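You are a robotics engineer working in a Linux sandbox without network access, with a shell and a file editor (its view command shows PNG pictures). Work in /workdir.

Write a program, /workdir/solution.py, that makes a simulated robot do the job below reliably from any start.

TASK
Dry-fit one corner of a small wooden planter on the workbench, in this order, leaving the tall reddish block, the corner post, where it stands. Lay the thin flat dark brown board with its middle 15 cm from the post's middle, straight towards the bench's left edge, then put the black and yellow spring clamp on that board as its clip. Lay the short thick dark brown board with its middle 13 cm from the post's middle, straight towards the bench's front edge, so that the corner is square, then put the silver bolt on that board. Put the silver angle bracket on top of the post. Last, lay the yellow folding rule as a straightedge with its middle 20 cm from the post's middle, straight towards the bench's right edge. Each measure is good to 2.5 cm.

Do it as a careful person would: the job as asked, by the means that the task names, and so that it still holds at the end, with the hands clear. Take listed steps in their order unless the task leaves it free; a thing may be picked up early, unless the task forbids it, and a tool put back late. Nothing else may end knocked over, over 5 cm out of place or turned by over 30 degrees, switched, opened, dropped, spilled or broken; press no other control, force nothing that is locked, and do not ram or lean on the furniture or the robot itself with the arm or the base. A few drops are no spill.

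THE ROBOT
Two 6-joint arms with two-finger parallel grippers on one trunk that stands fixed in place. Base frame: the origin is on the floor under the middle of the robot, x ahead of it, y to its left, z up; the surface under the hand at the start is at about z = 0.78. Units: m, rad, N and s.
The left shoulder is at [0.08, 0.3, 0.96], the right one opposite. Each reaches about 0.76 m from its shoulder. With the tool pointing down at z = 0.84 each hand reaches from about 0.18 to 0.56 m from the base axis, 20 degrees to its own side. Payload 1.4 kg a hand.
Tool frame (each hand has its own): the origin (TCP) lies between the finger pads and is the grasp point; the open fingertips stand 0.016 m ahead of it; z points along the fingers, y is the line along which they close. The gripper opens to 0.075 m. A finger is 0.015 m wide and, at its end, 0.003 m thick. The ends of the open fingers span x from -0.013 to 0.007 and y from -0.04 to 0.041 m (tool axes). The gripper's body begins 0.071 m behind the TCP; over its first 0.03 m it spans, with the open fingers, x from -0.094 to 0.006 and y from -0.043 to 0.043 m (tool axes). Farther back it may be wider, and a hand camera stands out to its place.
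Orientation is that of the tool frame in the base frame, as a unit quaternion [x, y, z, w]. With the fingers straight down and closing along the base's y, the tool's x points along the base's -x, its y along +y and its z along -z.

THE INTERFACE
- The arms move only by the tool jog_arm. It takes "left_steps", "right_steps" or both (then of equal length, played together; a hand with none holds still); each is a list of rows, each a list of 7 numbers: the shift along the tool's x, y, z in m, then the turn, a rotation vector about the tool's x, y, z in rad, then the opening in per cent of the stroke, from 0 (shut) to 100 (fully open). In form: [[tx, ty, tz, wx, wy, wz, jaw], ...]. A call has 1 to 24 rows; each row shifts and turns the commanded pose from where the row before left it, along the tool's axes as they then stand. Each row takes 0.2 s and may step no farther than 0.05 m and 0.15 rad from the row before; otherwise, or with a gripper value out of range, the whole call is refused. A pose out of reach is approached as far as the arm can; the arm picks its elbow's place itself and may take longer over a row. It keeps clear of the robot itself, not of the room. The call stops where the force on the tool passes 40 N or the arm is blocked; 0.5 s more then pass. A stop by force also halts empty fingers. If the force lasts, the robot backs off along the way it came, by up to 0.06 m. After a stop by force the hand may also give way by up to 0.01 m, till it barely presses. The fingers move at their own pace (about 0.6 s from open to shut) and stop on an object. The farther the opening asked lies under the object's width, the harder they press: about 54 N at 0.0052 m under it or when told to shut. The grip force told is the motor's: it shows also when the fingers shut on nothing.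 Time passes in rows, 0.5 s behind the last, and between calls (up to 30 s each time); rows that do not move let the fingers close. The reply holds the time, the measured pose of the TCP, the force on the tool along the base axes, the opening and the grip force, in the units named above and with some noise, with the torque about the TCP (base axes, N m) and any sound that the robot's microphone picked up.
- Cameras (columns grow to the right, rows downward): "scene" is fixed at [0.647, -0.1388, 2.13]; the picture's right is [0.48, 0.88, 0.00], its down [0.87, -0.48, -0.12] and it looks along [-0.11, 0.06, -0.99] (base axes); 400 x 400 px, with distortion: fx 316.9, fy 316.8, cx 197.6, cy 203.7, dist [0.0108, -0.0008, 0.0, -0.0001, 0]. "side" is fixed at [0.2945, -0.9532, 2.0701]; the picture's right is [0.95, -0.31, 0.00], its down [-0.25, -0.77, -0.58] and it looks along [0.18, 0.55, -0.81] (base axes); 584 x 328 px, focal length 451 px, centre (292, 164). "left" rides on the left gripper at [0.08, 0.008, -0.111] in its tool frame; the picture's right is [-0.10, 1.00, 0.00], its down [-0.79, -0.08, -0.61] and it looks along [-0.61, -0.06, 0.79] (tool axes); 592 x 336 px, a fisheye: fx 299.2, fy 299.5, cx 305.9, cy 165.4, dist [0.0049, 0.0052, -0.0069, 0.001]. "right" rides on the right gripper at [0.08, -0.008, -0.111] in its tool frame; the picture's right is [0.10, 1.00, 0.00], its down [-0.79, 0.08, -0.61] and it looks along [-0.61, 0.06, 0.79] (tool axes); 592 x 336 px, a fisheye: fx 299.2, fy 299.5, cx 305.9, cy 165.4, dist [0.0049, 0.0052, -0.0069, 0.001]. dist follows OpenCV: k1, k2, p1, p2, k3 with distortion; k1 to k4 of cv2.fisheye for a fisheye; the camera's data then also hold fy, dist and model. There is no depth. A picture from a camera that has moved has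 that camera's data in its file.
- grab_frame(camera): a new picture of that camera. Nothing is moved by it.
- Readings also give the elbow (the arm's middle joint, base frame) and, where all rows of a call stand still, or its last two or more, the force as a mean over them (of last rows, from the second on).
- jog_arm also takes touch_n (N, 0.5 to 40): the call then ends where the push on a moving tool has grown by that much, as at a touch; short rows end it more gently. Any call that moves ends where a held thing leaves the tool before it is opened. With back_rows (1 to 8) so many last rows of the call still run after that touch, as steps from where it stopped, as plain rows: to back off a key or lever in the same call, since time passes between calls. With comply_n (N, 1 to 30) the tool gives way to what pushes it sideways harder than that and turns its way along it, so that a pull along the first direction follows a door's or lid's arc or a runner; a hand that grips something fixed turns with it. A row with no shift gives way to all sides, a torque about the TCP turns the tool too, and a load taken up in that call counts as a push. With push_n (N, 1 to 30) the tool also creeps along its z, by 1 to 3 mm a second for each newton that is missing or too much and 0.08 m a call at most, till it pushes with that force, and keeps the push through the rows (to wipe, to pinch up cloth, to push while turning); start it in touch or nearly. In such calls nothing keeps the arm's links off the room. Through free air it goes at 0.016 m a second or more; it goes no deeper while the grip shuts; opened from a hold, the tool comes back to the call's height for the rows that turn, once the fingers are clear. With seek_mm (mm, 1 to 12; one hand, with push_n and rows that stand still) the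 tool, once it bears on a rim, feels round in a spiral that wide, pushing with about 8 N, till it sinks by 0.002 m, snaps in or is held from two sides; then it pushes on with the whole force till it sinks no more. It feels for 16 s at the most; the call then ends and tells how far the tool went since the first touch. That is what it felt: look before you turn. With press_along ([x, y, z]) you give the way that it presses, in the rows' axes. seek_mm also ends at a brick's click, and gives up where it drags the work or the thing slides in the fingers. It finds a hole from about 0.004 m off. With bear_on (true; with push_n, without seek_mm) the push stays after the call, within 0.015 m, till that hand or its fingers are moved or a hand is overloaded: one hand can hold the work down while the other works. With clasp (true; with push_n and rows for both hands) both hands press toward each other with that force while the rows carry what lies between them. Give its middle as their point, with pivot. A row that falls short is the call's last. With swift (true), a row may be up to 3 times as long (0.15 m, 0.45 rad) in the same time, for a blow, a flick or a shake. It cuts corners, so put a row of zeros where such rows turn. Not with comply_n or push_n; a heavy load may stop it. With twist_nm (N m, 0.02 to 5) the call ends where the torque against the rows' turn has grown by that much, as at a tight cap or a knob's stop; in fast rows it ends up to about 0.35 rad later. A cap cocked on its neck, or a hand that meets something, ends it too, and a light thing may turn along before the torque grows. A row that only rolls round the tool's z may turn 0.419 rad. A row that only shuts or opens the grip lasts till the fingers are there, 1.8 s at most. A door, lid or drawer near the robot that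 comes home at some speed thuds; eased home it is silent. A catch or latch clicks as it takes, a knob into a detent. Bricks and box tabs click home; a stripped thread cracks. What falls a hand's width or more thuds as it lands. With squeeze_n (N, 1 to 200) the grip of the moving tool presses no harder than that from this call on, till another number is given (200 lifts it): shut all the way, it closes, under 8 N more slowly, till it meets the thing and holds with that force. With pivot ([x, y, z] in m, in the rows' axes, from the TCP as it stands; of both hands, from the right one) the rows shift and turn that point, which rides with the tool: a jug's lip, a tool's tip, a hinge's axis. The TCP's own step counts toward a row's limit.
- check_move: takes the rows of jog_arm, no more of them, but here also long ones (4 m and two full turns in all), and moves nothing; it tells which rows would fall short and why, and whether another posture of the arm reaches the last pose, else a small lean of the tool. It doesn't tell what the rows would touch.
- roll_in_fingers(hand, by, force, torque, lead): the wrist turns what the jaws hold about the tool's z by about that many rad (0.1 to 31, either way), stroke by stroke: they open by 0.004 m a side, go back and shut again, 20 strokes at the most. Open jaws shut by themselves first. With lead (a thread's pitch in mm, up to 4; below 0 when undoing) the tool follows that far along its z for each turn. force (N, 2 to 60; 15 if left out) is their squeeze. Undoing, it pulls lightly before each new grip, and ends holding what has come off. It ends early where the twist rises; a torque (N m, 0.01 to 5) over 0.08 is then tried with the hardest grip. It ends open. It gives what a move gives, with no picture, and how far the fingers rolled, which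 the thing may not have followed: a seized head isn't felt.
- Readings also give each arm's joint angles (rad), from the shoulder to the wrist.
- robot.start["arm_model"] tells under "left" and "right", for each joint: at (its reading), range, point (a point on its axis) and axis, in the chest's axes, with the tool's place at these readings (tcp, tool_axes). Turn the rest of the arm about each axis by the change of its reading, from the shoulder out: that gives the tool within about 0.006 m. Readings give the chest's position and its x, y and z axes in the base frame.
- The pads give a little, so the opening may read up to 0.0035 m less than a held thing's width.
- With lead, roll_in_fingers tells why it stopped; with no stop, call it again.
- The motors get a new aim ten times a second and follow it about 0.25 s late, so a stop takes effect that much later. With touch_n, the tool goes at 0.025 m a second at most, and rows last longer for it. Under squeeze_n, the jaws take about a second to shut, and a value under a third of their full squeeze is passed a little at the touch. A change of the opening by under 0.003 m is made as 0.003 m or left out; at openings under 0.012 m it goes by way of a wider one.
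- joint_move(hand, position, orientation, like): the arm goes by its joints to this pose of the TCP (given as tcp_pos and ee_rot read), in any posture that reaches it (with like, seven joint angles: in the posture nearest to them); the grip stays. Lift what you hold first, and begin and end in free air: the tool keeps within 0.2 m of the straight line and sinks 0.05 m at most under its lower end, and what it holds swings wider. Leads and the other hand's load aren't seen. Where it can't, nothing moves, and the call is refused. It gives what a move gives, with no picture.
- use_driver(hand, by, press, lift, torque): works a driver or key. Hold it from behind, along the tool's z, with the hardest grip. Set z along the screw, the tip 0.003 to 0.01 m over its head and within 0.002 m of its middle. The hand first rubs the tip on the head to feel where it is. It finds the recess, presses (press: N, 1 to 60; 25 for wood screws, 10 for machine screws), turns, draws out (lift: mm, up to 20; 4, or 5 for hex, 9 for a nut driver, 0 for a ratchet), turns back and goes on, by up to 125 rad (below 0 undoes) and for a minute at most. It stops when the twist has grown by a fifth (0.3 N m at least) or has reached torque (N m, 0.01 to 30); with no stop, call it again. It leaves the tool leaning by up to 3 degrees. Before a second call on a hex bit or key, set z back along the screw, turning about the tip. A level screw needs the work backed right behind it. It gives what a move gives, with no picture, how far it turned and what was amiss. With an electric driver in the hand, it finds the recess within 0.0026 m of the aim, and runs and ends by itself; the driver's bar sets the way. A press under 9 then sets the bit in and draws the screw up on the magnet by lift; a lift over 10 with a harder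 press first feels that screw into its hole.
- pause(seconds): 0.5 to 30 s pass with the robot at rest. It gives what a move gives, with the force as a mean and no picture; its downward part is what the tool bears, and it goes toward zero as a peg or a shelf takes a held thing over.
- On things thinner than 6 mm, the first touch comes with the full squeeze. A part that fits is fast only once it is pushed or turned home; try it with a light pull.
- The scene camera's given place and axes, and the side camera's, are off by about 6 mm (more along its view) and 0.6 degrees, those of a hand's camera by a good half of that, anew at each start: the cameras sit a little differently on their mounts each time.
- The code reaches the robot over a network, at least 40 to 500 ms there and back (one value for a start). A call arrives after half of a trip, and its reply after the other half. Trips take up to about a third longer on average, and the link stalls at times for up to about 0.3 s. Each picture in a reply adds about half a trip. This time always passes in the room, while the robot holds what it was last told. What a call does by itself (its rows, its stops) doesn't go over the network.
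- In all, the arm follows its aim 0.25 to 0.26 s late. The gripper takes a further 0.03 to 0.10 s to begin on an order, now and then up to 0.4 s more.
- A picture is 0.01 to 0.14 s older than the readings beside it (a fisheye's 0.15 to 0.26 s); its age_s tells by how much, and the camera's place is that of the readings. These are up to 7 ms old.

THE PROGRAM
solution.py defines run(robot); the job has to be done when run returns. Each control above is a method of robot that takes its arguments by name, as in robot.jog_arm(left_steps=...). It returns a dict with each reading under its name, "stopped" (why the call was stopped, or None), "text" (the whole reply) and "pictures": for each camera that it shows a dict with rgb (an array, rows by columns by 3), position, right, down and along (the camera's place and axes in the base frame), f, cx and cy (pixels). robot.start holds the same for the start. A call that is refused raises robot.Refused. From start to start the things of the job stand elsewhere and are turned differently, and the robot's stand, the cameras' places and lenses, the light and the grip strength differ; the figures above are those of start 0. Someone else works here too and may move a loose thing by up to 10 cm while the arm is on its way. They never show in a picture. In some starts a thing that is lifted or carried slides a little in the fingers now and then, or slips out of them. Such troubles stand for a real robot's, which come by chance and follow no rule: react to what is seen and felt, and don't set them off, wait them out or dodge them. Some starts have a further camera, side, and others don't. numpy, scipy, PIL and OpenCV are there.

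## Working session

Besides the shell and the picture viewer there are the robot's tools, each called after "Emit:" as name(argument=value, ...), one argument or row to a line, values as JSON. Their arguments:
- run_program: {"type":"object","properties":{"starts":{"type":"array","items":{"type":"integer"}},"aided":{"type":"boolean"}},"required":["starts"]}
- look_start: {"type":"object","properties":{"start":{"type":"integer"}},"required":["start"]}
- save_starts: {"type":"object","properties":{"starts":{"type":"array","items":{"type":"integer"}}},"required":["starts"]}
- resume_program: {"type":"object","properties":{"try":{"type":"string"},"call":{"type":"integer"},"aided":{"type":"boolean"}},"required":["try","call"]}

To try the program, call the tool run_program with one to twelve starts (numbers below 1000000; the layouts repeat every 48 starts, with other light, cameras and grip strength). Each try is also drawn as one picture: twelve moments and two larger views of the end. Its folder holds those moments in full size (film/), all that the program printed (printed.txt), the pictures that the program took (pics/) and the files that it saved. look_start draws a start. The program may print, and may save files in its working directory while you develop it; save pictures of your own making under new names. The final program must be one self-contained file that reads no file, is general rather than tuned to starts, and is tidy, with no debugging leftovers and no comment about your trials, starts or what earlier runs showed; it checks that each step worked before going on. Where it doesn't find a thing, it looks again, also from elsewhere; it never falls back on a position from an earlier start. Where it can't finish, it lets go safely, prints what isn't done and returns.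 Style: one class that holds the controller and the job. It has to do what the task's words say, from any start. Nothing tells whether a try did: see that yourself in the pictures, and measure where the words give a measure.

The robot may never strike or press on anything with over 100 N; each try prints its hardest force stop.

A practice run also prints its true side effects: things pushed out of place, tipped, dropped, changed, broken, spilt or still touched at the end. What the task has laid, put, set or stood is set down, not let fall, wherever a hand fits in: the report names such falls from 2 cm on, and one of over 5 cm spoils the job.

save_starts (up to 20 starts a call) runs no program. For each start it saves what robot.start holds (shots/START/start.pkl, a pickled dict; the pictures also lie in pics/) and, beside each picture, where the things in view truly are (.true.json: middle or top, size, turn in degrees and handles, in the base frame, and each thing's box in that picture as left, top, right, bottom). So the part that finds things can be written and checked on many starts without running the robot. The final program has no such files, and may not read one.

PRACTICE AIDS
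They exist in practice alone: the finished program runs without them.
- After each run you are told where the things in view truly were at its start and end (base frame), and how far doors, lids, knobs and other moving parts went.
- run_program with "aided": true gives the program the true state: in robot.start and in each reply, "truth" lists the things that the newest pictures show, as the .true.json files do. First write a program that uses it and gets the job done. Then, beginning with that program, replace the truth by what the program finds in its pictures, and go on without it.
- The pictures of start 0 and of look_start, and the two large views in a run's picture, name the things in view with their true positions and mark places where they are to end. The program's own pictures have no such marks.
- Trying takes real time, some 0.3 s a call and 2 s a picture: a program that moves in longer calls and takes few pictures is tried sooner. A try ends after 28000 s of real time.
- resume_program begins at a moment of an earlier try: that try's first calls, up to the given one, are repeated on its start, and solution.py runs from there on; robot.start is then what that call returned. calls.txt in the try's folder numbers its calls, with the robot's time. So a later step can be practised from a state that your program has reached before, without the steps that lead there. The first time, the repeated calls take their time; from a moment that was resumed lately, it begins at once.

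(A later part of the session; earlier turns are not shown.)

```bash
cd /workdir; cat src/5_* src/6_*
```

```text
    # ------------------------------------------------------------------ finding things

    def add_colours(self, view):
        """Give a view its planes of colour classes and tones, judged against the bench's wood."""
        rgb = blur(view.rgb, 0.8 if view.fisheye else 0.45)
        tones, spots = np.log(rgb + 8), self.cells[::8, ::8].reshape(-1, 3)
        pixels = self.project(view, spots[self.on_bench(spots, 0.02)])
        shown = sample(view.seen, pixels) > 0.9
        wood = np.median(sample(tones, pixels)[shown] if shown.sum() > 50 else tones[view.seen > 0], 0)
        red, green, blue = np.moveaxis(tones - wood, -1, 0)
        warm, cold = red - green, blue - (red + green) / 2
        view.planes = np.dstack([
            ramp(warm - 0.1 * green, 0.16, 0.28) * ramp(green, -0.2, -0.6) * ramp(cold + 0.1 * green, -0.55, -0.4),
            ramp(warm, 0.08, 0.22) * ramp(cold, -0.05, -0.2),
            ramp(-cold - 1.5 * np.maximum(warm, 0), 0.12, 0.4),
            ramp(green, -0.3, -0.8) * ramp(cold - warm, -0.05, 0.2),
            np.clip((cold - warm) / 0.35, -0.2, 2) * ramp(green, -1.6, -1.0)]).astype(np.float32)
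        view.tones, view.layers = tones, {}

    @staticmethod
    def layers(view, reach):
        """A view's colour classes, the run of its edges and its brightness, for a given reach in pixels."""
        if reach not in view.layers:
            down, right = np.gradient(blur(view.tones, reach / 4) * max(reach / 2, 1), axis=(0, 1))
            xx, yy, xy = (blur((a * b).mean(2), reach / 2.5) for a, b in ((right, right), (down, down), (right, down)))
            run = np.dstack([xx - yy, 2 * xy]) / (xx + yy + 0.02 ** 2)[..., None]
            view.layers[reach] = blur(view.planes, reach / 2.2), run, blur(view.tones[..., 1], reach / 3)
        return view.layers[reach]

    def visible_part(self, view, thing, pose):
        """Where in a view no other thing stands before a thing at this pose."""
        mask, eye = view.seen.copy(), view.pose[:3, 3]
        for other in self.things.values():
            if other is not thing and other.pose is not None:
                top, rise = other.pose[2, 3] + other.shape.size[2], other.pose[2, 3] - pose[2, 3]
                nearer = np.linalg.norm((other.pose[:3, 3] - eye)[:2]) < np.linalg.norm((pose[:3, 3] - eye)[:2])
                if top > pose[2, 3] + 0.005 and (nearer or rise > 0.005):
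                    for part, _ in other.shape.parts:
                        self.blot(mask, view, carry(other.pose, part), 0)
        return mask

    def outline_match(self, view, mask, shape, poses, width):
        """For many poses, how well a shape's outline shows in a view, and the share of it in sight."""
        edges, eyes = shape.edges, carry(inverse(poses), [view.pose[:3, 3]])[:, 0]
        facing = [eyes @ normals.T > (edges.points * normals).sum(1) for normals in (edges.first, edges.second)]
        which, spot = np.nonzero(facing[0] != facing[1])
        rays = edges.points[spot] - eyes[which]
        across = np.cross(edges.steps[spot], rays)
        lengths = np.linalg.norm(across, axis=1) / (rays * rays).sum(1)
        across = unit(across) * np.sign((across * (edges.first + edges.second)[spot]).sum(1, keepdims=True))
        pixel = np.linalg.norm(eyes[0]) / view.focal[0]
        reach = max(round(width / pixel), 1.3)
        planes, run, light = self.layers(view, reach)
        rays, across = (np.einsum("nij,nj->ni", poses[which, :3, :3], way) for way in (rays, across))
        inner, outer = (self.project(view, view.pose[:3, 3] + rays + way * pixel * across) for way in (-reach, reach))
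        step = (sample(planes, inner) - sample(planes, outer))[np.arange(len(spot)), edges.colours[spot]]
        x, y = unit(outer - inner).T
        along = (sample(run, (inner + outer) / 2) * np.c_[x * x - y * y, 2 * x * y]).sum(1)
        weights = lengths * sample(mask, inner) * sample(mask, outer)
        total, in_sight, matched = (np.bincount(which, value, len(poses)) for value in
                                    (lengths, weights, weights * (0.55 * np.clip(step, -1, 1) + 0.45 * along)))
        match = matched / (in_sight + 0.1 * total)
        if len(shape.holes) and view.fisheye:
            pixels = self.project(view, carry(poses, shape.holes.reshape(-1, 3))).reshape(len(poses), -1, 5, 2)
            tones, open_to_view = sample(light, pixels), sample(mask, pixels).min(-1)
            darker = np.tanh((tones[..., 1:].min(-1) - tones[..., 0] + 0.03) / 0.2).clip(0) * open_to_view
            match += 0.5 * darker.sum(1) / (open_to_view.sum(1) + 1)
        return match, in_sight / total

    def floor_under(self, thing, points):
        """The height of what a thing rests on at some places."""
        base = self.things.get(STEPS.get(thing.name))
        if base is None or base.pose is None:
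            return np.full(points.shape[:-1], BENCH_Z)
        local = (points - base.pose[:3, 3]) @ base.pose[:3, :2]
        return BENCH_Z + base.shape.size[2] * (np.abs(local) < base.shape.size[:2] / 2 + 0.004).all(-1)

    def fit(self, thing, shape, guess, views, span, any_turn=False):
        """Move a thing from a guess, by up to `span`, till its outline fits some views best."""
        masks, radius = [self.visible_part(view, thing, guess) for view in views], np.hypot(*shape.size[:2]) / 2

        def rate(places, width):
            match, sight = np.swapaxes([self.outline_match(view, mask, shape, flat_pose(*places.T), width)
                                        for view, mask in zip(views, masks)], 0, 1)
            return ((match - 0.15) * sight).sum(0), (match * sight).sum(0) / (sight.sum(0) + 1e-6), sight.max(0)

        step = 0.005 if span > 0.01 else 0.003
        shifts = np.arange(-round(span / step), round(span / step) + 1) * step
        turns = np.arange(0, shape.period, min(1.3 * step / radius, 0.2)) if any_turn else shifts / radius
        tried = block(turns, shifts, shifts, (0,))[:, [1, 2, 3, 0]] + [*guess[:3, 3], yaw_of(guess)]
        gains = rate(tried, step)[0].reshape(len(turns), -1)
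        peaks = gains.max(1)
        peaks[(peaks < np.roll(peaks, 1)) | (peaks < np.roll(peaks, -1))] -= 0.05
        best = tried[(gains.argmax(1) + np.arange(len(turns)) * gains.shape[1])[np.argsort(-peaks)[:5 if any_turn else 2]]]
        while step > 0.0006:
            step /= 2
            near = np.arange(-2, 3) * step
            tried = best[:, None] + block(near, near, (0,), near / radius)
            gains = rate(tried.reshape(-1, 4), max(step, 0.002))[0].reshape(len(best), -1)
            best = tried[np.arange(len(best)), gains.argmax(1)][np.argsort(-gains.max(1))[:(len(best) + 1) // 2]]
        _, score, sight = rate(best[:1], 0.002)
        return Record(shape=shape, pose=flat_pose(*best[0]), score=score[0], sight=sight[0])

    def likely_places(self, thing, views, floor, allowed, count):
        """Where the views show a thing's colour, in a patch of its size that no other thing explains."""
        shape = thing.shapes[0]
        spots = self.cells[::2, ::2] + [0, 0, floor - BENCH_Z + shape.skin[:, 2].mean()]
        shown, weight = 0, 0.2
        for view in views:
            free = view.seen.copy()
            for other in self.bodies(thing.name):
                if other.name in self.things and other.pose[2, 3] + other.shape.size[2] > floor + 0.003:
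                    self.blot(free, view, carry(other.pose, other.shape.skin), 1)
            pixels = self.project(view, spots)
            shown += sample(view.planes[..., shape.parts[-1][1]].clip(0, 1) * free, pixels)
            weight += sample(view.seen, pixels)
        shown, cell = shown / weight, 2 * MAP_CELL
        shown -= cv2.morphologyEx(shown, cv2.MORPH_OPEN, np.ones((1, int(1.7 * shape.size[0] / cell) | 1)))
        sigma = np.sqrt(shape.size[0] * shape.size[1]) / 4 / cell
        strength = (blur(shown, sigma) - 0.7 * blur(shown, 2.5 * sigma)) * allowed(spots)
        for _ in range(count):
            peak = np.unravel_index(strength.argmax(), strength.shape)
            if strength[peak] > 0.01:
                strength *= np.linalg.norm(spots - spots[peak], axis=2) > max(0.3 * shape.size[0], 0.03)
                yield flat_pose(*spots[peak][:2], floor, 0)

    def search(self, thing, views):
        """The best fit of a thing anywhere on the bench or on the thing that it belongs on."""
        base = self.things.get(STEPS.get(thing.name))
        guesses = list(self.likely_places(thing, views, BENCH_Z, self.in_work_area, 4 + len(thing.misses)))
        if base and base.pose is not None and thing.touched:
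            guesses += self.likely_places(thing, views, base.pose[2, 3] + base.shape.size[2],
                                          lambda spots: self.floor_under(thing, spots) > BENCH_Z, 1)
        if thing.pose is not None:
            guesses = [thing.pose] + [guess for guess in guesses if gap_between(guess, thing.pose) > 0.012]
        return self.best_fit(thing, guesses, views)

    def best_fit(self, thing, guesses, views):
        """The best fit of a thing near some places, however it is turned, or None."""
        fits = [self.fit(thing, shape, guess, views, 0.024, True)
                for guess in guesses for shape in thing.shapes[:None if thing.upset else 1]]
        others = [other for other in self.bodies(thing.name) if other.name in self.things]
        fits = [found for found in fits if found.sight > 0.25 and not self.overlaps(found, others)
                and abs(self.floor_under(thing, found.pose[:3, 3]) - found.pose[2, 3]) < 0.005]
        if not fits:
            return None
        best = max(fits, key=lambda found: found.score + 0.05 * (found.shape is thing.shape)
                   - 0.15 * self.overlaps(found, self.clutter)
                   - 0.1 * sum(gap_between(found.pose, miss) < 0.025 for miss in thing.misses))
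        return max(best, self.fit(thing, best.shape, best.pose, views, 0.024), key=lambda found: found.score)

    def in_work_area(self, points):
        return self.on_bench(points, -0.005) & (points[..., 0] < self.bench[0][0] + 0.49) & (points[..., 1] < 0.5)

    def find_bench(self, view):
        """The bench top's corners, from its edges in the overhead view."""
        tones = blur(np.log(view.rgb + 8), 0.7)
        middles = block(np.arange(0.54, 0.79, 0.004), np.arange(-0.1, 0.25, 0.004), (BENCH_Z,))
        score = 0
        for corner, along, outward in (((-1, -1), (0, 1), (-1, 0)), ((-1, -1), (1, 0), (0, -1))):
            line = (np.multiply(corner, 0.5) + np.outer(np.linspace(0, 1, 60), along)) * BENCH_SIZE
            inner, outer = (sample(tones, self.project(view, middles[:, None] + np.c_[line + way * np.array(outward), np.zeros(60)]))
                            for way in (-0.005, 0.005))
            score = score + np.tanh((inner - outer) @ [1, 0, -1] / 0.2).mean(1)
        middle = middles[score.argmax(), :2] + 0.01
        self.bench = middle - BENCH_SIZE / 2, middle + BENCH_SIZE / 2

    def overlaps(self, found, others):
        """Whether a fit takes up room that other things hold."""
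        core = carry(found.pose, (found.shape.skin + found.shape.boxes.mean((0, 1))) / 2)
        return self.clearance(core[None], others)[0] < 0.001

    def find_clutter(self, view):
        """Boxes round whatever else stands on the bench."""
        marked = view.planes[..., [WALNUT, CHERRY, BLACK]].max(2) * view.seen
        for thing in self.things.values():
            if thing.pose is not None:
                self.blot(marked, view, carry(thing.pose, thing.shape.skin), 2)
        marked = (sample(marked, self.project(view, self.cells)) > 0.4) & self.on_bench(self.cells, 0.03)
        marked = cv2.morphologyEx(np.uint8(marked), cv2.MORPH_CLOSE, np.ones((7, 7)))
        self.clutter = []
        for outline in cv2.findContours(marked, cv2.RETR_EXTERNAL, cv2.CHAIN_APPROX_SIMPLE)[0]:
            middle, size, angle = cv2.minAreaRect(outline[:, 0, ::-1].astype(np.float32) * MAP_CELL)
            if max(size) > 0.05:
                half = np.divide(size, 2) + 0.004
                self.clutter.append(self.crate(flat_pose(*(middle + MAP_ORIGIN), BENCH_Z, np.radians(angle)),
                                               (*-half, 0), (*half, 0.1 if min(size) > 0.03 else 0.01)))

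    # ------------------------------------------------------------------ paths

    def room_around(self, arm, postures, bodies):
        """For each posture, the gap between the arm with its load and all around it."""
        points, radii = self.arm_spheres(arm, postures, max(arm.opening, self.grip_width(arm)))
        if arm.held:
            load = carry(self.chain(arm, postures)[0] @ arm.grip.load, arm.held.shape.skin)
            points, radii = np.concatenate([points, load], 1), np.r_[radii, np.zeros(load.shape[1])]
        gaps = self.clearance(points, bodies + [self.trunk], radii)
        beside = max(self.bench[1][1], 0.65) if self.bench else 0.65
        return np.min([gaps, (points[..., 2] - radii).min(1) - BENCH_Z,
                       beside - (np.abs(points[..., 1]) + radii).max(1)], 0)

    def waypoints(self, arm, ends, spread):
        """Random postures round the way between two postures."""
        shares = self.random.uniform(-0.3, 1.3, (900, 1))
        poses = self.chain(arm, ends[0] + shares.clip(0, 1) * (ends[1] - ends[0]))[0]
        way = np.diff(self.chain(arm, ends)[0][:, :3, 3], axis=0)
        shifts = way * ((shares + self.random.normal(0, 0.3, (900, 3))).clip(0, 1) - shares.clip(0, 1))
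        shifts += self.random.uniform([-0.07, -0.05, 0], [0.02, 0.05, 0.2], (900, 3)) * [spread, spread, 1]
        postures, reach = self.solve(arm, shifted(poses, shifts * self.random.uniform(0.1, 1.2, (900, 1))))
        postures[:, 3:] += self.random.normal(0, 0.12 * spread ** 2, (900, 3)) * (reach[:, None] < 0.002)
        postures[:, 2:4] = np.clip(postures[:, 2:4], [0.45, -1.35], [2.9, 1.35])
        return postures[(self.joint_room(arm, postures) > 0.03) & (np.abs(postures[:, 4] - np.pi / 2) < 1.25)]

    def find_path(self, arm, goal):
        """A short joint path to a posture that keeps clear of everything and keeps a load low, or None."""
        bodies = self.bodies(arm.held.name if arm.held else None)
        nodes = ends = np.array([self.posture(arm), goal])
        end_places = self.chain(arm, ends)[0][:, :3, 3]
        end_gaps = np.minimum(self.room_around(arm, ends, bodies), 0.02) - 0.004

        def clear(postures):
            places = self.chain(arm, postures)[0][:, None, :3, 3]
            wanted = (end_gaps + 0.2 * np.linalg.norm(places - end_places, axis=2)).min(1)
            return self.room_around(arm, postures, bodies) >= np.minimum(wanted, 0.03)

        @cache
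        def joined(a, b):
            count = int(np.abs((nodes[b] - nodes[a]) * LEVERS).max() / 0.012) + 3
            return clear(np.linspace(nodes[a], nodes[b], count)).all()

        if joined(0, 1):
            return list(ends)
        for spread in (1.0, 2.0, 3.0):
            more = self.waypoints(arm, ends, spread)
            nodes = np.vstack([nodes, more[clear(more)][:160]]) if len(more) else nodes
            heights = (self.chain(arm, nodes)[0][:, 2, 3] - end_places[:, 2].max()).clip(0) * bool(arm.held)
            lengths = np.linalg.norm((nodes[:, None] - nodes) * LEVERS, axis=2) ** 1.4 + 0.002
            lengths *= 1 + 15 * (heights[:, None] + heights)
            for _ in range(400):
                before, route = dijkstra(lengths, indices=0, return_predecessors=True)[1], [1]
                if before[1] < 0:
                    break
                while route[0] != 0:
                    route.insert(0, before[route[0]])
                blocked = next((pair for pair in zip(route, route[1:]) if not joined(*pair)), None)
                if blocked is None:
                    path = [0]
                    while path[-1] != 1:
                        path.append(next(node for node in reversed(route) if joined(path[-1], node)))
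                    return list(nodes[path])
                lengths[blocked] = lengths[blocked[::-1]] = 0
        return None

    def travel(self, arm, goal):
        """Take an arm to a posture, round whatever is in the way."""
        path = self.find_path(arm, goal)
        if path is None:
            raise Setback(f"no free way for the {arm.side} arm")
        self.follow({arm.side: path}, 0.025 if arm.held else 0.035)

    def rest_posture(self, arm):
        return np.array([-1.1, -0.2, 2.05, 1.25, np.pi / 2, 0.0]) + self.calibration[OFFSET[arm.side]]

    def park(self, arm):
        """Fold an arm aside, out of the overhead camera's way."""
        if np.abs(self.posture(arm) - self.rest_posture(arm)).max() > 0.1:
            self.travel(arm, self.rest_posture(arm))

    def visit(self, arm, goal):
        """Take an arm to a posture over the bench, with the other one out of its way."""
        self.park(next(other for other in self.arms.values() if other is not arm))
        self.travel(arm, goal)

    def viewpoints(self, arm, target, bodies):
        """Free postures in which an arm's camera has a point in plain view, the best first."""
        yaw, tilt, span = block(np.radians(np.arange(-160, 161, 16)), np.radians(np.arange(-24, 43, 11)),
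                                (0.2, 0.24, 0.29)).T
        axes = tool_axes(yaw, tilt)
        eyes = target - axes @ unit(np.array([-0.45, 0, 0.89])) * span[:, None]
        postures, reach = self.solve(arm, frame(eyes - axes @ arm.camera[:3, 3], axes))
        sight = target + np.linspace(0.15, 1, 18)[:, None] * (eyes - target)[:, None]
        free = ((reach > 0.006) & (self.clearance(sight, bodies) > 0.015)
                & (self.room_around(arm, postures, self.bodies()) > 0.03))
        order = np.argsort(2 * tilt ** 2 + 4 * span + 0.1 * np.abs(postures[:, 5]))
        return postures[order[free[order]]], eyes[order[free[order]]]
```

```bash
cd /workdir; cat src/7_*
```

```text
    # ------------------------------------------------------------------ planning

    def strain(self, arm, tools):
        """Postures for tool poses and their cost, infinite where they are out of reach."""
        postures, reach = self.solve(arm, tools)
        cost = 0.02 / np.maximum(reach, 1e-3) + 0.8 * (postures[..., 4] - np.pi / 2) ** 2 + 0.1 * postures[..., 5] ** 2
        return postures, np.where(reach > 0.004, cost, np.inf)

    @staticmethod
    def crowding(gaps):
        return np.where(gaps > 0.004, (0.016 / np.maximum(gaps, 0.004)) ** 2, np.inf)

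    def pose_cost(self, arm, tools, openings, bodies):
        postures, cost = self.strain(arm, tools)
        near = np.isfinite(cost)
        if near.any():
            points, radii = self.arm_spheres(arm, postures[near], openings[near])
            above = (points[..., 2] - radii)[:, radii > 0].min(1) - BENCH_Z
            cost[near] += self.crowding(np.minimum(self.clearance(points, bodies + [self.trunk], radii), above))
        return cost

    def station_cost(self, arm, tools, exits, openings, bodies):
        """The cost of working at tool poses, and for each the best of its shifts to a pose in free air."""
        cost, leaving = self.pose_cost(arm, tools, openings, bodies), np.full(exits.shape[:2], np.inf)
        near = np.isfinite(cost)
        for k in range(exits.shape[1]):
            leaving[near, k] = 0.2 * k + np.max([
                self.pose_cost(arm, shifted(tools[near], share * exits[near, k]), openings[near], bodies)
                for share in (0.5, 1)], 0)
        return np.maximum(cost, leaving.min(1)), exits[np.arange(len(exits)), leaving.argmin(1)]

    def surroundings(self, thing, ignored=()):
        """What a hand at a thing has to keep off. It may come close to the top of the thing's base."""
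        base = self.things.get(STEPS[thing.name])
        if base is None or base.pose is None or base.name in ignored:
            return self.bodies(thing.name, *ignored)
        low, high = base.shape.boxes[0]
        return self.bodies(thing.name, base.name, *ignored) + [self.crate(base.pose, low, high - [0, 0, 0.012])]

    def target(self, name):
        """The pose on the bench that the job gives to a board or the rule."""
        ahead, left = STEPS[name]
        return flat_pose(*(self.things["post"].pose[:2, 3] + [ahead, left]), BENCH_Z, np.arctan2(left, ahead))

    def lane(self, thing, bodies):
        """Poses from a plank's target back towards the robot, with the cost of pushing it home from each."""
        poses = shifted(self.target(thing.name), np.outer(np.arange(26), [-0.01, 0, 0]))
        skins = carry(poses, thing.shape.skin)
        gaps = np.minimum(self.clearance(skins, [body for body in bodies if body.name in self.things]),
                          self.clearance(skins, self.clutter) + 0.025)
        lane = Record(poses=poses, lying=self.crowding(gaps), pushing=np.full(len(poses), np.inf))
        if STEPS[thing.name][1]:
            axes = tool_axes(0, PUSH_TILT)
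            corner = [-thing.shape.size[1] / 2, 0, 0.003 + (FINGER_FRONT - FINGER[0, 1]) * np.sin(PUSH_TILT)]
            lane.tools = frame(poses[:, :3, 3] + corner - axes @ [FINGER[0, 1], 0, FINGER[0, 0]], axes)
            lane.arm = self.arms["left" if STEPS[thing.name][1] > 0 else "right"]
            cost = self.pose_cost(lane.arm, lane.tools, np.full(len(poses), STROKE), bodies)
            lane.pushing[:-2] = np.maximum.accumulate(cost + lane.lying)[2:]
        return lane

    def goals(self, thing, bodies):
        """The poses in which a thing may be set down for its step, and their costs."""
        base = self.things.get(STEPS[thing.name])
        if base is None:
            lane = self.lane(thing, bodies)
            costs = np.r_[lane.lying[:2] + [0, 1.5], np.inf, lane.pushing[3:] + 3 + 0.1 * np.arange(3, len(lane.poses))]
            return Record(poses=lane.poses, costs=costs)
        places = [(0, 0, 0)]
        if base.name == "post":
            places = [*block((-0.012, 0, 0.012), (-0.012, 0, 0.012), (0,)), *block((-0.012,), (-0.012, 0.012), (0.14, 0.28))]
        x, y, tip = np.repeat(places, 36, 0).T
        yaw = np.tile(np.radians(np.arange(0, 360, 10)), len(places))
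        seats = flat_pose(0, 0, 0, yaw + yaw_of(base.pose)) @ frame([*np.negative(SEATS[thing.name]), 0])
        poses = frame(base.pose[:3, 3] + np.c_[x, y, 0 * x], turn([0, -1, 0], tip)) @ seats
        poses[:, 2, 3] += base.pose[2, 3] + base.shape.size[2] - carry(poses, thing.shape.skin)[..., 2].min(1)
        askew = np.abs({"clamp": np.cos(yaw), "bolt": np.sin(yaw), "bracket": 0 * yaw}[thing.name])
        gaps = self.clearance(carry(poses, thing.shape.skin), [body for body in bodies if body.pose is not base.pose])
        costs = np.where(askew < 0.8, 4 * askew ** 2 + 80 * np.hypot(x, y) + 20 * tip, np.inf)
        return Record(poses=poses, costs=costs + self.crowding(gaps))

    def free_spots(self, thing):
        """Poses on the bench where a thing is out of the way of all that is still to do."""
        x, y, yaw = block(np.arange(0.31, 0.62, 0.04), np.arange(-0.44, 0.49, 0.04), np.arange(0, thing.shape.period, np.pi / 6)).T
        poses = flat_pose(x, y, BENCH_Z, yaw)
        skins = carry(poses, thing.shape.skin[::3])
        taken = self.bodies(thing.name)
        for name, step in STEPS.items():
            if name not in self.done and not isinstance(step, str) and not name == thing.name == self.next_step():
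                half = np.abs(self.target(name)[:2, :2]) @ self.things[name].shape.size[:2] / 2
                middle = frame(self.target(name)[:3, 3])
                taken.append(self.crate(middle, (*-half, 0), (*half, 0.1)))
                if step[1] and name == self.next_step() and middle[0, 3] > 0.55:
                    taken += [self.crate(middle, (0.5 - middle[0, 3], -half[1], 0), (*half, 0.1)),
                              self.crate(middle, (0.3 - middle[0, 3], -0.04, 0), (0, 0.04, 0.1))]
        gaps = self.clearance(skins, taken)
        free = (gaps > 0.018) & self.on_bench(skins, -0.01).all(1) & self.on_bench(poses[:, :3, 3], 0.06)
        costs = (0.04 / np.maximum(gaps, 0.018)) ** 2 + 4 * np.linalg.norm(poses[:, :2, 3] - thing.pose[:2, 3], axis=1)
        return Record(poses=poses[free], costs=costs[free])

    def best_setting(self, arm, grasps, costs, goals, bodies):
        """The cheapest pair of a grasp and a goal that an arm can serve, or None."""
        usable, open_goals = np.flatnonzero(np.isfinite(costs)), np.flatnonzero(np.isfinite(goals.costs))
        usable = usable[np.argsort(costs[usable])[:600 if len(open_goals) < 100 else 200]]
        open_goals = open_goals[np.argsort(goals.costs[open_goals])[:500]]
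        if not len(usable) or not len(open_goals):
            return None
        goal, grasp = (index.ravel() for index in np.meshgrid(open_goals, usable))
        tools, known = goals.poses[goal] @ grasps.holds[grasp], goals.costs[goal] + costs[grasp]
        least, best = known + self.strain(arm, tools)[1], None
        for batch in np.array_split(np.argsort(least)[:6000], 15):
            if not len(batch) or least[batch[0]] >= (best.cost - 0.3 if best else np.inf):
                break
            exits = grasps.exits[grasp[batch]] @ np.swapaxes(goals.poses[goal[batch], :3, :3], 1, 2)
            cost, exits = self.station_cost(arm, tools[batch], exits, grasps.openings[grasp[batch]], bodies)
            k = (cost + known[batch]).argmin()
            if cost[k] + known[batch[k]] < (best.cost if best else np.inf):
                best = Record(arm=arm, cost=cost[k] + known[batch[k]], grasp=grasp[batch[k]],
                              goal=goals.poses[goal[batch[k]]], exit=exits[k])
        return best

    def plan_transfer(self, thing, goals, bodies):
        """The cheapest way to take a thing and set it down at one of some goals, or None."""
        grasps, plans = thing.shape.grasps, []
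        swung = carry(thing.pose @ grasps.poses @ inverse(grasps.holds), thing.shape.skin[::3])
        knocking = 20 * (self.clearance(swung, bodies) < min(self.clearance(carry(thing.pose, thing.shape.skin)[None], bodies)[0], 0.005) - 0.001)
        for arm in self.arms.values():
            costs, exits = self.station_cost(arm, thing.pose @ grasps.poses, grasps.exits @ thing.pose[:3, :3].T,
                                             grasps.openings, bodies)
            plan = self.best_setting(arm, grasps, costs + grasps.costs + knocking, goals, bodies)
            if plan:
                plan.thing, plan.goals, plan.entry = thing, goals, exits[plan.grasp]
                plans.append(plan)
        return min(plans, key=lambda plan: plan.cost, default=None)

    def onward_costs(self, thing, spots, goals, bodies):
        """Roughly what it would cost to take a thing on from each of some spots to its goals."""
        grasps, onward = thing.shape.grasps, np.full(len(spots.poses), np.inf)
        plain = np.flatnonzero(np.abs(grasps.poses - grasps.holds).max((1, 2)) < 1e-6)
        plain, open_goals = plain[np.argsort(grasps.costs[plain])[:200]], np.argsort(goals.costs)[:500]
        for arm in self.arms.values():
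            tools = goals.poses[open_goals, None] @ grasps.holds[plain]
            costs = self.strain(arm, tools)[1] + goals.costs[open_goals, None]
            tools = tools[costs.argmin(0), np.arange(len(plain))]
            costs = costs.min(0) + grasps.costs[plain] + self.pose_cost(arm, tools, grasps.openings[plain], bodies)
            best = np.argsort(costs)[:24]
            taking = self.strain(arm, spots.poses[:, None] @ grasps.poses[plain[best]])[1]
            onward = np.minimum(onward, (taking + costs[best]).min(1))
        return onward

    def plan_stopover(self, thing, goals, bodies):
        """A move to a free spot from which a thing can be taken on to its goals, or None."""
        spots = self.free_spots(thing)
        spots.costs += self.onward_costs(thing, spots, goals, bodies)
        return self.plan_transfer(thing, spots, bodies)

    def plan_clearing(self, thing):
        """A move that takes a thing out of the way, or None."""
        spots, bodies = self.free_spots(thing), self.surroundings(thing)
        spots.costs += 20 * (np.linalg.norm(spots.poses[:, :2, 3] - thing.pose[:2, 3], axis=1) < 0.06)
        base = self.things.get(STEPS[thing.name])
        if base and base.name in STEPS:
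            now, base.pose = base.pose, self.target(base.name)
            spots.costs += 0.5 * np.minimum(self.onward_costs(thing, spots, self.goals(thing, []), []), 20)
            base.pose = now
        return self.plan_transfer(thing, spots, bodies)

    def plan_step(self, thing):
        """The next move for a thing's step: straight there, by a stopover, or first clearing the way."""
        movable = [other for other in self.bodies(thing.name) if other.name in STEPS and other.name not in self.done]
        riders = [other for other in self.bodies(thing.name) if STEPS.get(other.name) == thing.name and other.pose[2, 3] > BENCH_Z]
        if riders:
            return self.plan_clearing(riders[0])
        best, best_cost = None, np.inf
        for blockers in (group for count in range(3) for group in combinations(movable, count)):
            bodies = self.surroundings(thing, [other.name for other in blockers])
            for planner, extra in ((self.plan_transfer, 8 * len(blockers)), (self.plan_stopover, 8 * len(blockers) + 5)):
                if best_cost > extra + 8:
                    plan = planner(thing, self.goals(thing, bodies), bodies)
                    cost = plan.cost + extra if plan else np.inf
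                    if cost < best_cost and blockers:
                        plan = next(filter(None, map(self.plan_clearing, blockers)), None)
                    if plan and cost < best_cost:
                        best, best_cost = plan, cost
        return best
```

```bash
cd /workdir; cat src/8_*; cat dev/dbg.py
```

```text
    # ------------------------------------------------------------------ looking around

    @staticmethod
    def adopt(thing, found, sure):
        """Believe a fit, and count it as checked from a score on. Without a fair fit the thing is lost."""
        if found and found.score > 0.2:
            thing.pose, thing.shape, thing.checked = found.pose, found.shape, found.score > sure
        else:
            thing.pose, thing.checked = None, False

    def track(self, thing, view):
        """Find a thing in an overhead view. A known pose stands unless the view has changed and shows a better one."""
        known = thing.pose is not None and (thing.checked or thing.name in SEATS)
        if known:
            change = view.tones - self.scene.tones
            change = sample(change, self.project(view, carry(thing.pose, thing.shape.skin))) - np.median(change, (0, 1))
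            (score,), (sight,) = self.outline_match(view, self.visible_part(view, thing, thing.pose),
                                                    thing.shape, thing.pose[None], 0.002)
            if np.abs(change).mean() < 0.03 or sight < 0.2:
                return
        found = self.search(thing, [view])
        if not known or max(found.score - 0.15 if found else 0, 0.12) > score:
            self.adopt(thing, found, np.inf if thing.name in SEATS else 0.5)

    def survey(self):
        """Fold the arms aside and read the things, the clutter and the map from above."""
        for arm in self.arms.values():
            self.attempt(self.park, arm)
        first, second = (self.robot.grab_frame(camera="scene")["pictures"]["scene"] for _ in range(2))
        view = self.make_view(first, self.overhead)
        view.rgb = (view.rgb + second["rgb"]) / 2
        for arm in self.arms.values():
            self.hide_arm(view, arm)
        if self.bench is None:
            self.find_bench(view)
        self.add_colours(view)
        for thing in self.things.values():
            self.track(thing, view)
        self.find_clutter(view)
        grey, shown = self.bench_texture(view, np.s_[:, :])
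        self.scene, self.map = view, Record(grey=grey, shown=shown)

    def sweep(self, scatter, close_views=()):
        """Look over the bench with both hands, for the calibration and for all things in doubt."""
        views = []
        for arm, lookout in product(self.arms.values(), LOOKOUTS):
            x, y, z, yaw, tilt = lookout + scatter * self.random.normal(0, [0.02, 0.04, 0.0, 0.4, 0.1])
            posture, reach = self.solve(arm, frame([x, y * arm.sign, z], tool_axes(yaw * arm.sign, tilt)))
            free = reach > 0.003 and self.room_around(arm, posture[None], self.bodies())[0] > 0.03
            if free and self.attempt(self.visit, arm, posture):
                views.append(self.look(arm))
        views = [self.scene, *close_views] + [view for view in views if view.registered]
        for thing in self.things.values():
            if not thing.checked:
                self.adopt(thing, self.search(thing, views), np.inf if thing.touched else 0.33)
            elif thing.name == "post":
                self.adopt(thing, self.fit(thing, thing.shape, thing.pose, views, 0.009), 0.33)

    def anchor_map(self):
        """Correct the overhead camera's pose by what the arms have found, so that the map lies in the base frame."""
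        error = self.calibration[:4].copy()
        self.overhead = self.as_mapped(self.overhead, -error)
        self.bench = tuple(corner - error[:2] for corner in self.bench)
        for body in self.bodies():
            body.pose = self.as_mapped(body.pose, -error)
        self.doubt -= self.doubt[:, :4] @ np.linalg.solve(self.doubt[:4, :4], self.doubt[:4])
        self.calibration[:4] = self.doubt[:4] = self.doubt[:, :4] = 0

    def inspect(self, thing):
        """Make sure of a thing's pose with a hand's camera, from several sides if need be, or else look for it."""
        target, views, tried = thing.pose[:3, 3] + [0, 0, thing.shape.size[2] / 2], [], []
        blinds = [body for body in self.bodies(thing.name) if body.name != STEPS[thing.name]]
        for arm in sorted(self.arms.values(), key=lambda arm: np.linalg.norm(self.tool_pose(arm)[:3, 3] - target)):
            for posture, eye in zip(*self.viewpoints(arm, target, blinds)):
                if len(views) > 2 or len(tried) > 5 or any(np.linalg.norm(eye - other) < 0.08 for other in tried):
                    continue
                tried.append(eye)
                if self.attempt(self.visit, arm, posture):
                    views.append(self.look(arm))
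                    found = self.best_fit(thing, [thing.pose], views)
                    if found and found.score > 0.45 - 0.05 * len(views) + 0.08 * (found.shape is not thing.shapes[0]):
                        thing.looks, thing.misses = 0, []
                        return self.adopt(thing, found, 0.0)
        print(f"The {thing.name} isn't where it seemed to be.")
        thing.misses.append(thing.pose)
        thing.pose, thing.upset = None, thing.touched or thing.looks > 2
        self.survey()
        return self.sweep(1.0, views)

    # ------------------------------------------------------------------ handling

    def approach(self, arm, goal, way_in):
        """Take a hand to a pose in free air before a goal, and look from there."""
        self.visit(arm, self.solve(arm, shifted(goal, way_in))[0])
        return self.look(arm)

    def enter(self, arm, goal, way_in):
        """Go gently from free air to a goal. Returns how far short of it the tool is held up."""
        arm.way_out = shifted(goal, way_in)
        self.settle(arm, arm.way_out)
        return self.settle(arm, goal, 0.006)

    def withdraw(self, arm):
        goal, arm.way_out = arm.way_out, None
        if goal is not None and self.glide(arm, goal, 0.01) > 0.007:
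            self.glide(arm, goal, 0.01)

    def holds(self, arm):
        return abs(self.grip_width(arm) + 0.001 - arm.grip.width) < 0.002 + 0.18 * arm.grip.width

    def pick(self, plan):
        arm, thing, grasps = plan.arm, plan.thing, plan.thing.shape.grasps
        grasp, arm.opening = grasps.poses[plan.grasp], grasps.openings[plan.grasp]
        arm.grip = Record(choice=plan.grasp, width=grasps.widths[plan.grasp], opening=arm.opening)
        view = self.approach(arm, thing.pose @ grasp, plan.entry)
        found, thing.checked = self.fit(thing, thing.shape, thing.pose, [view], 0.009), False
        if found.sight > 0.25:
            if found.score < 0.2:
                raise Setback(f"the {thing.name} isn't before the fingers")
            self.reconcile(arm, view, thing, found)
        goal, upset = thing.pose @ grasp, thing.upset
        thing.touched = thing.upset = True
        if self.enter(arm, goal, plan.entry) < 0.008:
            miss = (inverse(goal) @ self.tool_pose(arm))[:3, 3] * [1, 0, 1]
            self.set_fingers(arm, 0.0)
            if self.holds(arm):
                arm.held, arm.grip.load, thing.upset = thing, inverse(grasps.holds[plan.grasp] @ frame(miss)), upset
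                return self.withdraw(arm)
        grasps.costs += 3 * (np.abs(grasps.poses - grasp).max((1, 2)) < 0.25)
        raise Setback(f"the fingers didn't get hold of the {thing.name}")

    def put(self, plan, leeway=0.014):
        arm, thing = plan.arm, plan.arm.held
        goal = shifted(plan.goal @ inverse(arm.grip.load), [0, 0, -0.002])
        self.approach(arm, goal, plan.exit)
        if not self.holds(arm):
            raise Setback(f"the {thing.name} has slipped out of the fingers")
        if self.enter(arm, goal, plan.exit + [0, 0, 0.002]) > leeway:
            raise Setback(f"something is in the way of the {thing.name}")
        self.release(arm)

    def release(self, arm):
        pose, thing, arm.held = self.tool_pose(arm) @ arm.grip.load, arm.held, None
        thing.pose = flat_pose(*pose[:2, 3], self.floor_under(thing, pose[:3, 3]), yaw_of(pose))
        self.set_fingers(arm, arm.grip.opening)
        self.withdraw(arm)

    def push(self, thing):
        """Push a plank that lies square before its target out to it with both fingertips. False if it can't be."""
        lane = self.lane(thing, self.bodies(thing.name))
        (back, aside), askew = self.misplacement(thing)
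        index = round(-back / 0.01)
        if not 0 < index < len(lane.poses) or np.isinf(lane.pushing[index]) or abs(aside) > 0.011 or askew > 0.2:
            return False
        arm, rise = lane.arm, np.array([0, 0, 0.05])
        start, end = shifted(lane.tools[[index + 2, 0]], [0, aside, 0])
        arm.opening, thing.checked, thing.touched = STROKE, False, True
        self.approach(arm, start, rise)
        if self.enter(arm, start, rise) > 0.008:
            raise Setback(f"the fingers don't get behind the {thing.name}")
        for share in np.linspace(1, 0, index // 3 + 2)[1:]:
            goal = shifted(end, share * (start - end)[:3, 3])
            arm.way_out = shifted(goal, rise - [0.03, 0, 0])
            if (self.glide if share else self.settle)(arm, goal, 0.008) > 0.012:
                raise Setback(f"the {thing.name} doesn't slide")
        self.glide(arm, shifted(end, [-0.012, 0, 0.004]))
        self.withdraw(arm)
        thing.pose = self.target(thing.name)
        return True

    # ------------------------------------------------------------------ setbacks

    def attempt(self, move, *arguments):
        """Make a move and tell whether it worked. If it didn't, leave the hands empty and in free air."""
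        try:
            move(*arguments)
            return True
        except Setback as setback:
            print(f"Setback: {setback}")
        for unload in (self.set_aside, self.set_aside, self.lower, self.lower):
            with suppress(Setback):
                self.recover(unload)
                break
        return False

    def recover(self, unload):
        """Note what has slipped, open empty fingers, back out, and unload what is still held."""
        self.reply = self.robot.pause(seconds=1.0)
        for arm in self.arms.values():
            if arm.held and not self.holds(arm):
                arm.held.pose, arm.held.upset, arm.held = None, True, None
                if arm.way_out is None:
                    arm.way_out = shifted(self.tool_pose(arm), [-0.01, 0, 0.03])
            if not arm.held and not arm.opening:
                self.set_fingers(arm, arm.grip.opening)
            self.withdraw(arm)
            if arm.held:
                unload(arm)

    def set_aside(self, arm):
        """Put what a hand holds on a free spot."""
        thing, grasps = arm.held, arm.held.shape.grasps
        costs = np.where(np.arange(len(grasps.costs)) == arm.grip.choice, 0, np.inf)
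        plan = self.best_setting(arm, grasps, costs, self.free_spots(thing), self.surroundings(thing))
        if plan is None:
            raise Setback(f"there is no place for the {thing.name}")
        self.put(plan, np.inf)

    def lower(self, arm):
        """Lower what a hand holds till it rests on something, and let go."""
        tool = self.tool_pose(arm)
        height = carry(tool @ arm.grip.load, arm.held.shape.skin)[:, 2].min() - BENCH_Z
        with suppress(Setback):
            for share in np.linspace(0, 1, int(abs(height) / 0.015) + 2)[1:]:
                if self.glide(arm, shifted(tool, [0, 0, -share * height]), 0.006) > 0.008:
                    break
        arm.way_out = tool
        self.release(arm)

    # ------------------------------------------------------------------ the job

    def misplacement(self, thing):
        """A plank's offset from its target, and by how much it is turned from it."""
        target = self.target(thing.name)
        return (thing.pose - target)[:2, 3], abs((yaw_of(thing.pose) - yaw_of(target) + np.pi / 2) % np.pi - np.pi / 2)

    def in_place(self, thing):
        """Whether a thing's step holds. What was passed or has been tried often isn't corrected for a trifle."""
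        base = self.things[STEPS[thing.name] if thing.name in SEATS else "post"]
        if thing.pose is None or base.pose is None:
            return False
        if thing.name in SEATS:
            seat = carry(inverse(base.pose) @ thing.pose, [(*SEATS[thing.name], 0)])[0]
            return thing.checked and seat[2] > 0.01 and (np.abs(seat[:2]) < base.shape.size[:2] / 2 - 0.008).all()
        offset, askew = self.misplacement(thing)
        slack = 1.5 if thing.name in self.done or thing.moves > 3 else 1.0
        return np.linalg.norm(offset) < 0.014 * slack and askew < 0.14 * slack and thing.shape is thing.shapes[0]

    def next_step(self):
        return next((name for name in STEPS if name not in self.done), None)

    def settle_doubts(self):
        """Look for what is lost and look closely at what is unsure, a few times at the most."""
        for thing in self.things.values():
            while (thing.pose is None or thing.name in SEATS and not thing.checked) and thing.looks < 6:
                thing.looks += 1
                if thing.pose is None:
                    thing.upset = thing.touched or thing.looks > 2
                    self.sweep(1.0)
                else:
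                    self.inspect(thing)

    def work_on(self, thing):
        """Make the next move for a thing's step."""
        if thing.name not in SEATS and self.push(thing):
            return
        plan = self.plan_step(thing)
        if plan is None:
            thing.checked = False
            raise Setback(f"no way was found to move the {thing.name}")
        self.pick(plan)
        self.put(plan)
        if plan.thing.name in SEATS:
            self.inspect(plan.thing)

    def prepare(self):
        """Fold the arms, map the bench and calibrate the arms against the map."""
        for side, arm in self.arms.items():
            self.find_seat(arm, self.robot.start["pictures"][side])
        self.attempt(self.follow, {
            side: [self.posture(arm), self.solve(arm, shifted(self.tool_pose(arm), [-0.03, 0, 0.07]))[0], self.rest_posture(arm)]
            for side, arm in self.arms.items()})
        self.survey()
        self.sweep(0.0)
        self.anchor_map()

    def run(self):
        self.prepare()
        while True:
            self.survey()
            self.settle_doubts()
            self.done = {name for name in STEPS if self.in_place(self.things[name])}
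            thing = self.things.get(self.next_step())
            if thing is None or thing.pose is None or self.things["post"].pose is None or thing.moves > 11:
                break
            thing.moves += 1
            self.attempt(self.work_on, thing)
        for arm in self.arms.values():
            self.attempt(self.park, arm)
        left = [name for name in STEPS if name not in self.done]
        print("Not done: " + ", ".join(left) + "." if left else "All steps are done and measured.")


def run(robot):
    PlanterCorner(robot).run()


_out, _print = open('log.txt', 'w'), print


def print(*a):
    _print(*a, file=_out)
    if str(a[0]).startswith(('Setback', 'The ', 'Not done', 'All steps', 'RESULT')): _print(*[str(x)[:200] for x in a])


class _Log:
    def __init__(s, robot):
        s.r, s.start, s.Refused, s.calls, s.truth, s.t = robot, robot.start, robot.Refused, [], {}, 0
        s.note(robot.start)
    def note(s, out):
        names = {'cherry block': 'post', 'spring clamp': 'clamp', 'angle bracket': 'bracket', 'folding rule': 'rule', 'bolt': 'bolt'}
        s.t = out.get('t', s.t)
        for t in out.get('truth', []) or []:
            n = names.get(t['name'])
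            if t['name'] == 'walnut offcut': n = 'thin board' if max(t['size']) > .135 else 'thick board'
            if n: s.truth[n] = t
    def __getattr__(s, name):
        def call(**k):
            out = getattr(s.r, name)(**k)
            s.calls.append((name, k, out)); s.note(out)
            if out.get('stopped'): print('Setback (stop at call %d)' % len(s.calls)); print('   [%d] STOP %s' % (len(s.calls), out['stopped']))
            return out
        return call
    def save(s):
        import pickle
        pickle.dump((s.start, s.calls), open('log.pkl', 'wb'))


class _Debug(PlanterCorner):
    def say(s, *a): print('[%d %.0fs]' % (len(s.robot.calls), s.robot.t), *a)
    def true(s, n):
        t = s.robot.truth.get(n)
        if t is None: return None
        p = flat_pose(*t['centre'][:2], t['centre'][2] - t['size'][2] / 2, np.radians(t['yaw']))
        return p @ frame([-0.002, -0.022, 0]) if n == 'clamp' else p
    def err(s, th, pose=None):
        pose = th.pose if pose is None else pose
        tp, post = s.true(th.name), s.true('post')
        if pose is None: return 'LOST'
        if tp is None or post is None or s.things['post'].pose is None: return '(%.3f %.3f %.0f)' % (*pose[:2, 3], np.degrees(yaw_of(pose)))
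        d = (pose - tp)[:3, 3] - (0 if th.name == 'post' else (s.things['post'].pose - post)[:3, 3]); per = th.shape.period
        return '(%.0f %.0f %.0fd%s%s)' % (d[0] * 1e3, d[1] * 1e3, np.degrees((yaw_of(pose) - yaw_of(tp) + per / 2) % per - per / 2), ' z%.0f' % (d[2] * 1e3) if abs(d[2]) > .012 else '', ' S%d' % [x is th.shape for x in th.shapes].index(True) if th.shape is not th.shapes[0] else '')
    def state(s): return ' '.join('%s%s%s' % (n[:5], '*' if th.checked else '', s.err(th)) for n, th in s.things.items())
    def survey(s):
        super().survey(); s.say('survey', s.state())
    def sweep(s, *a):
        super().sweep(*a); s.say('sweep ', s.state(), 'S', (s.calibration[:4] * 1e3).round(0))
    def adopt(s, th, found, sure):
        s.say('   adopt', th.name, found and '%.2f/%.2f %s' % (found.score, found.sight, s.err(th, found.pose) if th.shape else ''))
        return super().adopt(th, found, sure)
    def track(s, th, view):
        if th.pose is not None and (th.checked or th.name in SEATS):
            ch = view.tones - s.scene.tones; ch = np.abs(sample(ch, s.project(view, carry(th.pose, th.shape.skin))) - np.median(ch, (0, 1))).mean()
            if ch > .03: s.say('   track', th.name, 'change %.3f' % ch, 'score %.2f/%.2f' % tuple(x[0] for x in s.outline_match(view, s.visible_part(view, th, th.pose), th.shape, th.pose[None], 0.002)))
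        super().track(th, view)
    def search(s, th, views):
        f = super().search(th, views)
        if th.pose is not None and (th.checked or th.name in SEATS) and f: s.say('   rival', th.name, '%.2f' % f.score, s.err(th, f.pose))
        return f
    def look(s, arm):
        before = s.tool_pose(arm); v = super().look(arm)
        s.say('   look', arm.side, 'reg' if v.registered else 'UNREGISTERED', ((s.tool_pose(arm) - before)[:3, 3] * 1e3).round(1), 'h%.0f' % ((v.pose[2, 3] - .78) * 1e3)); return v
    def fit(s, th, shape, guess, views, span, any_turn=False):
        f = super().fit(th, shape, guess, views, span, any_turn)
        if len(views) == 1 and views[0].fisheye and span < .02: s.say('   fit', th.name, '%.2f/%.2f' % (f.score, f.sight), 'was', s.err(th, guess), 'now', s.err(th, f.pose))
        return f
    def reconcile(s, arm, view, th, found):
        before = s.tool_pose(arm); super().reconcile(arm, view, th, found)
        s.say('   reconciled', s.err(th), 'tool', ((s.tool_pose(arm) - before)[:3, 3] * 1e3).round(1))
    def best_fit(s, th, guesses, views):
        f = super().best_fit(th, guesses, views)
        if len(guesses) == 1 and views[0].fisheye: s.say('   inspect', th.name, len(views), f and '%.2f/%.2f %s' % (f.score, f.sight, s.err(th, f.pose)))
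        return f
    def pick(s, p):
        g = p.thing.shape.grasps; T = p.thing.pose @ g.poses[p.grasp]
        s.say('PICK', p.thing.name, p.arm.side, 'w%.0f open%.0f tilt%.0f' % (g.widths[p.grasp] * 1e3, g.openings[p.grasp] * 1e3, np.degrees(np.arcsin(-g.holds[p.grasp][2, 0]))), 'slant%.0f' % np.degrees(np.linalg.norm(change_between(g.poses[p.grasp], g.holds[p.grasp])[3:])), 'cost%.1f' % p.cost, 'at', T[:3, 3].round(3), 'entry', p.entry.round(3))
        super().pick(p)
    def put(s, p, *a):
        s.say('PUT', p.arm.held.name, p.goal[:3, 3].round(3), 'yaw%.0f' % np.degrees(yaw_of(p.goal)), 'exit', p.exit.round(3)); super().put(p, *a)
    def push(s, th):
        r = super().push(th)
        if r: s.say('PUSHED', th.name)
        return r
    def glide(s, arm, goal, *a, **k):
        r = super().glide(arm, goal, *a, **k)
        s.say('      %s' % ('feel ' if a and a[0] < .009 else 'glide'), ((s.tool_pose(arm) - goal)[:3, 3] * 1e3).round(1), 'F', np.round(s.reply[arm.side + '_contact_force'], 0), 'w%.1f' % (s.grip_width(arm) * 1e3)); return r
    def set_fingers(s, arm, opening, **k):
        r = super().set_fingers(arm, opening, **k)
        s.say('      fingers %.0f -> %.1f' % (opening * 1e3, s.grip_width(arm) * 1e3), 'N', s.reply[arm.side + '_grip_force'], 'F', np.round(s.reply[arm.side + '_contact_force'], 0)); return r


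def run(robot):
    robot = _Log(robot)
    try:
        _Debug(robot).run()
        robot.grab_frame(camera='scene')
        T = robot.truth
        if T:
            c = lambda n: np.array(T[n]['centre']); p0 = [t for t in robot.start['truth'] if t['name'] == 'cherry block'][0]['centre']
            line = 'RESULT post %.0f |' % (np.linalg.norm(c('post') - p0) * 1e3)
            for n, st in STEPS.items():
                if isinstance(st, str): line += ' %s %.0f,%.0f,z%.0f' % (n[:5], *((c(n) - c(st)) * 1e3))
                else: line += ' %s %.0f,%.0f,%.0fd,h%.0f' % (n[:5], *((c(n) - c('post'))[:2] - st) * 1e3, (T[n]['yaw'] + 45) % 90 - 45, (c(n)[2] - .78) * 2e3)
            print(line)
    finally:
        robot.save()
        _out.close()
```

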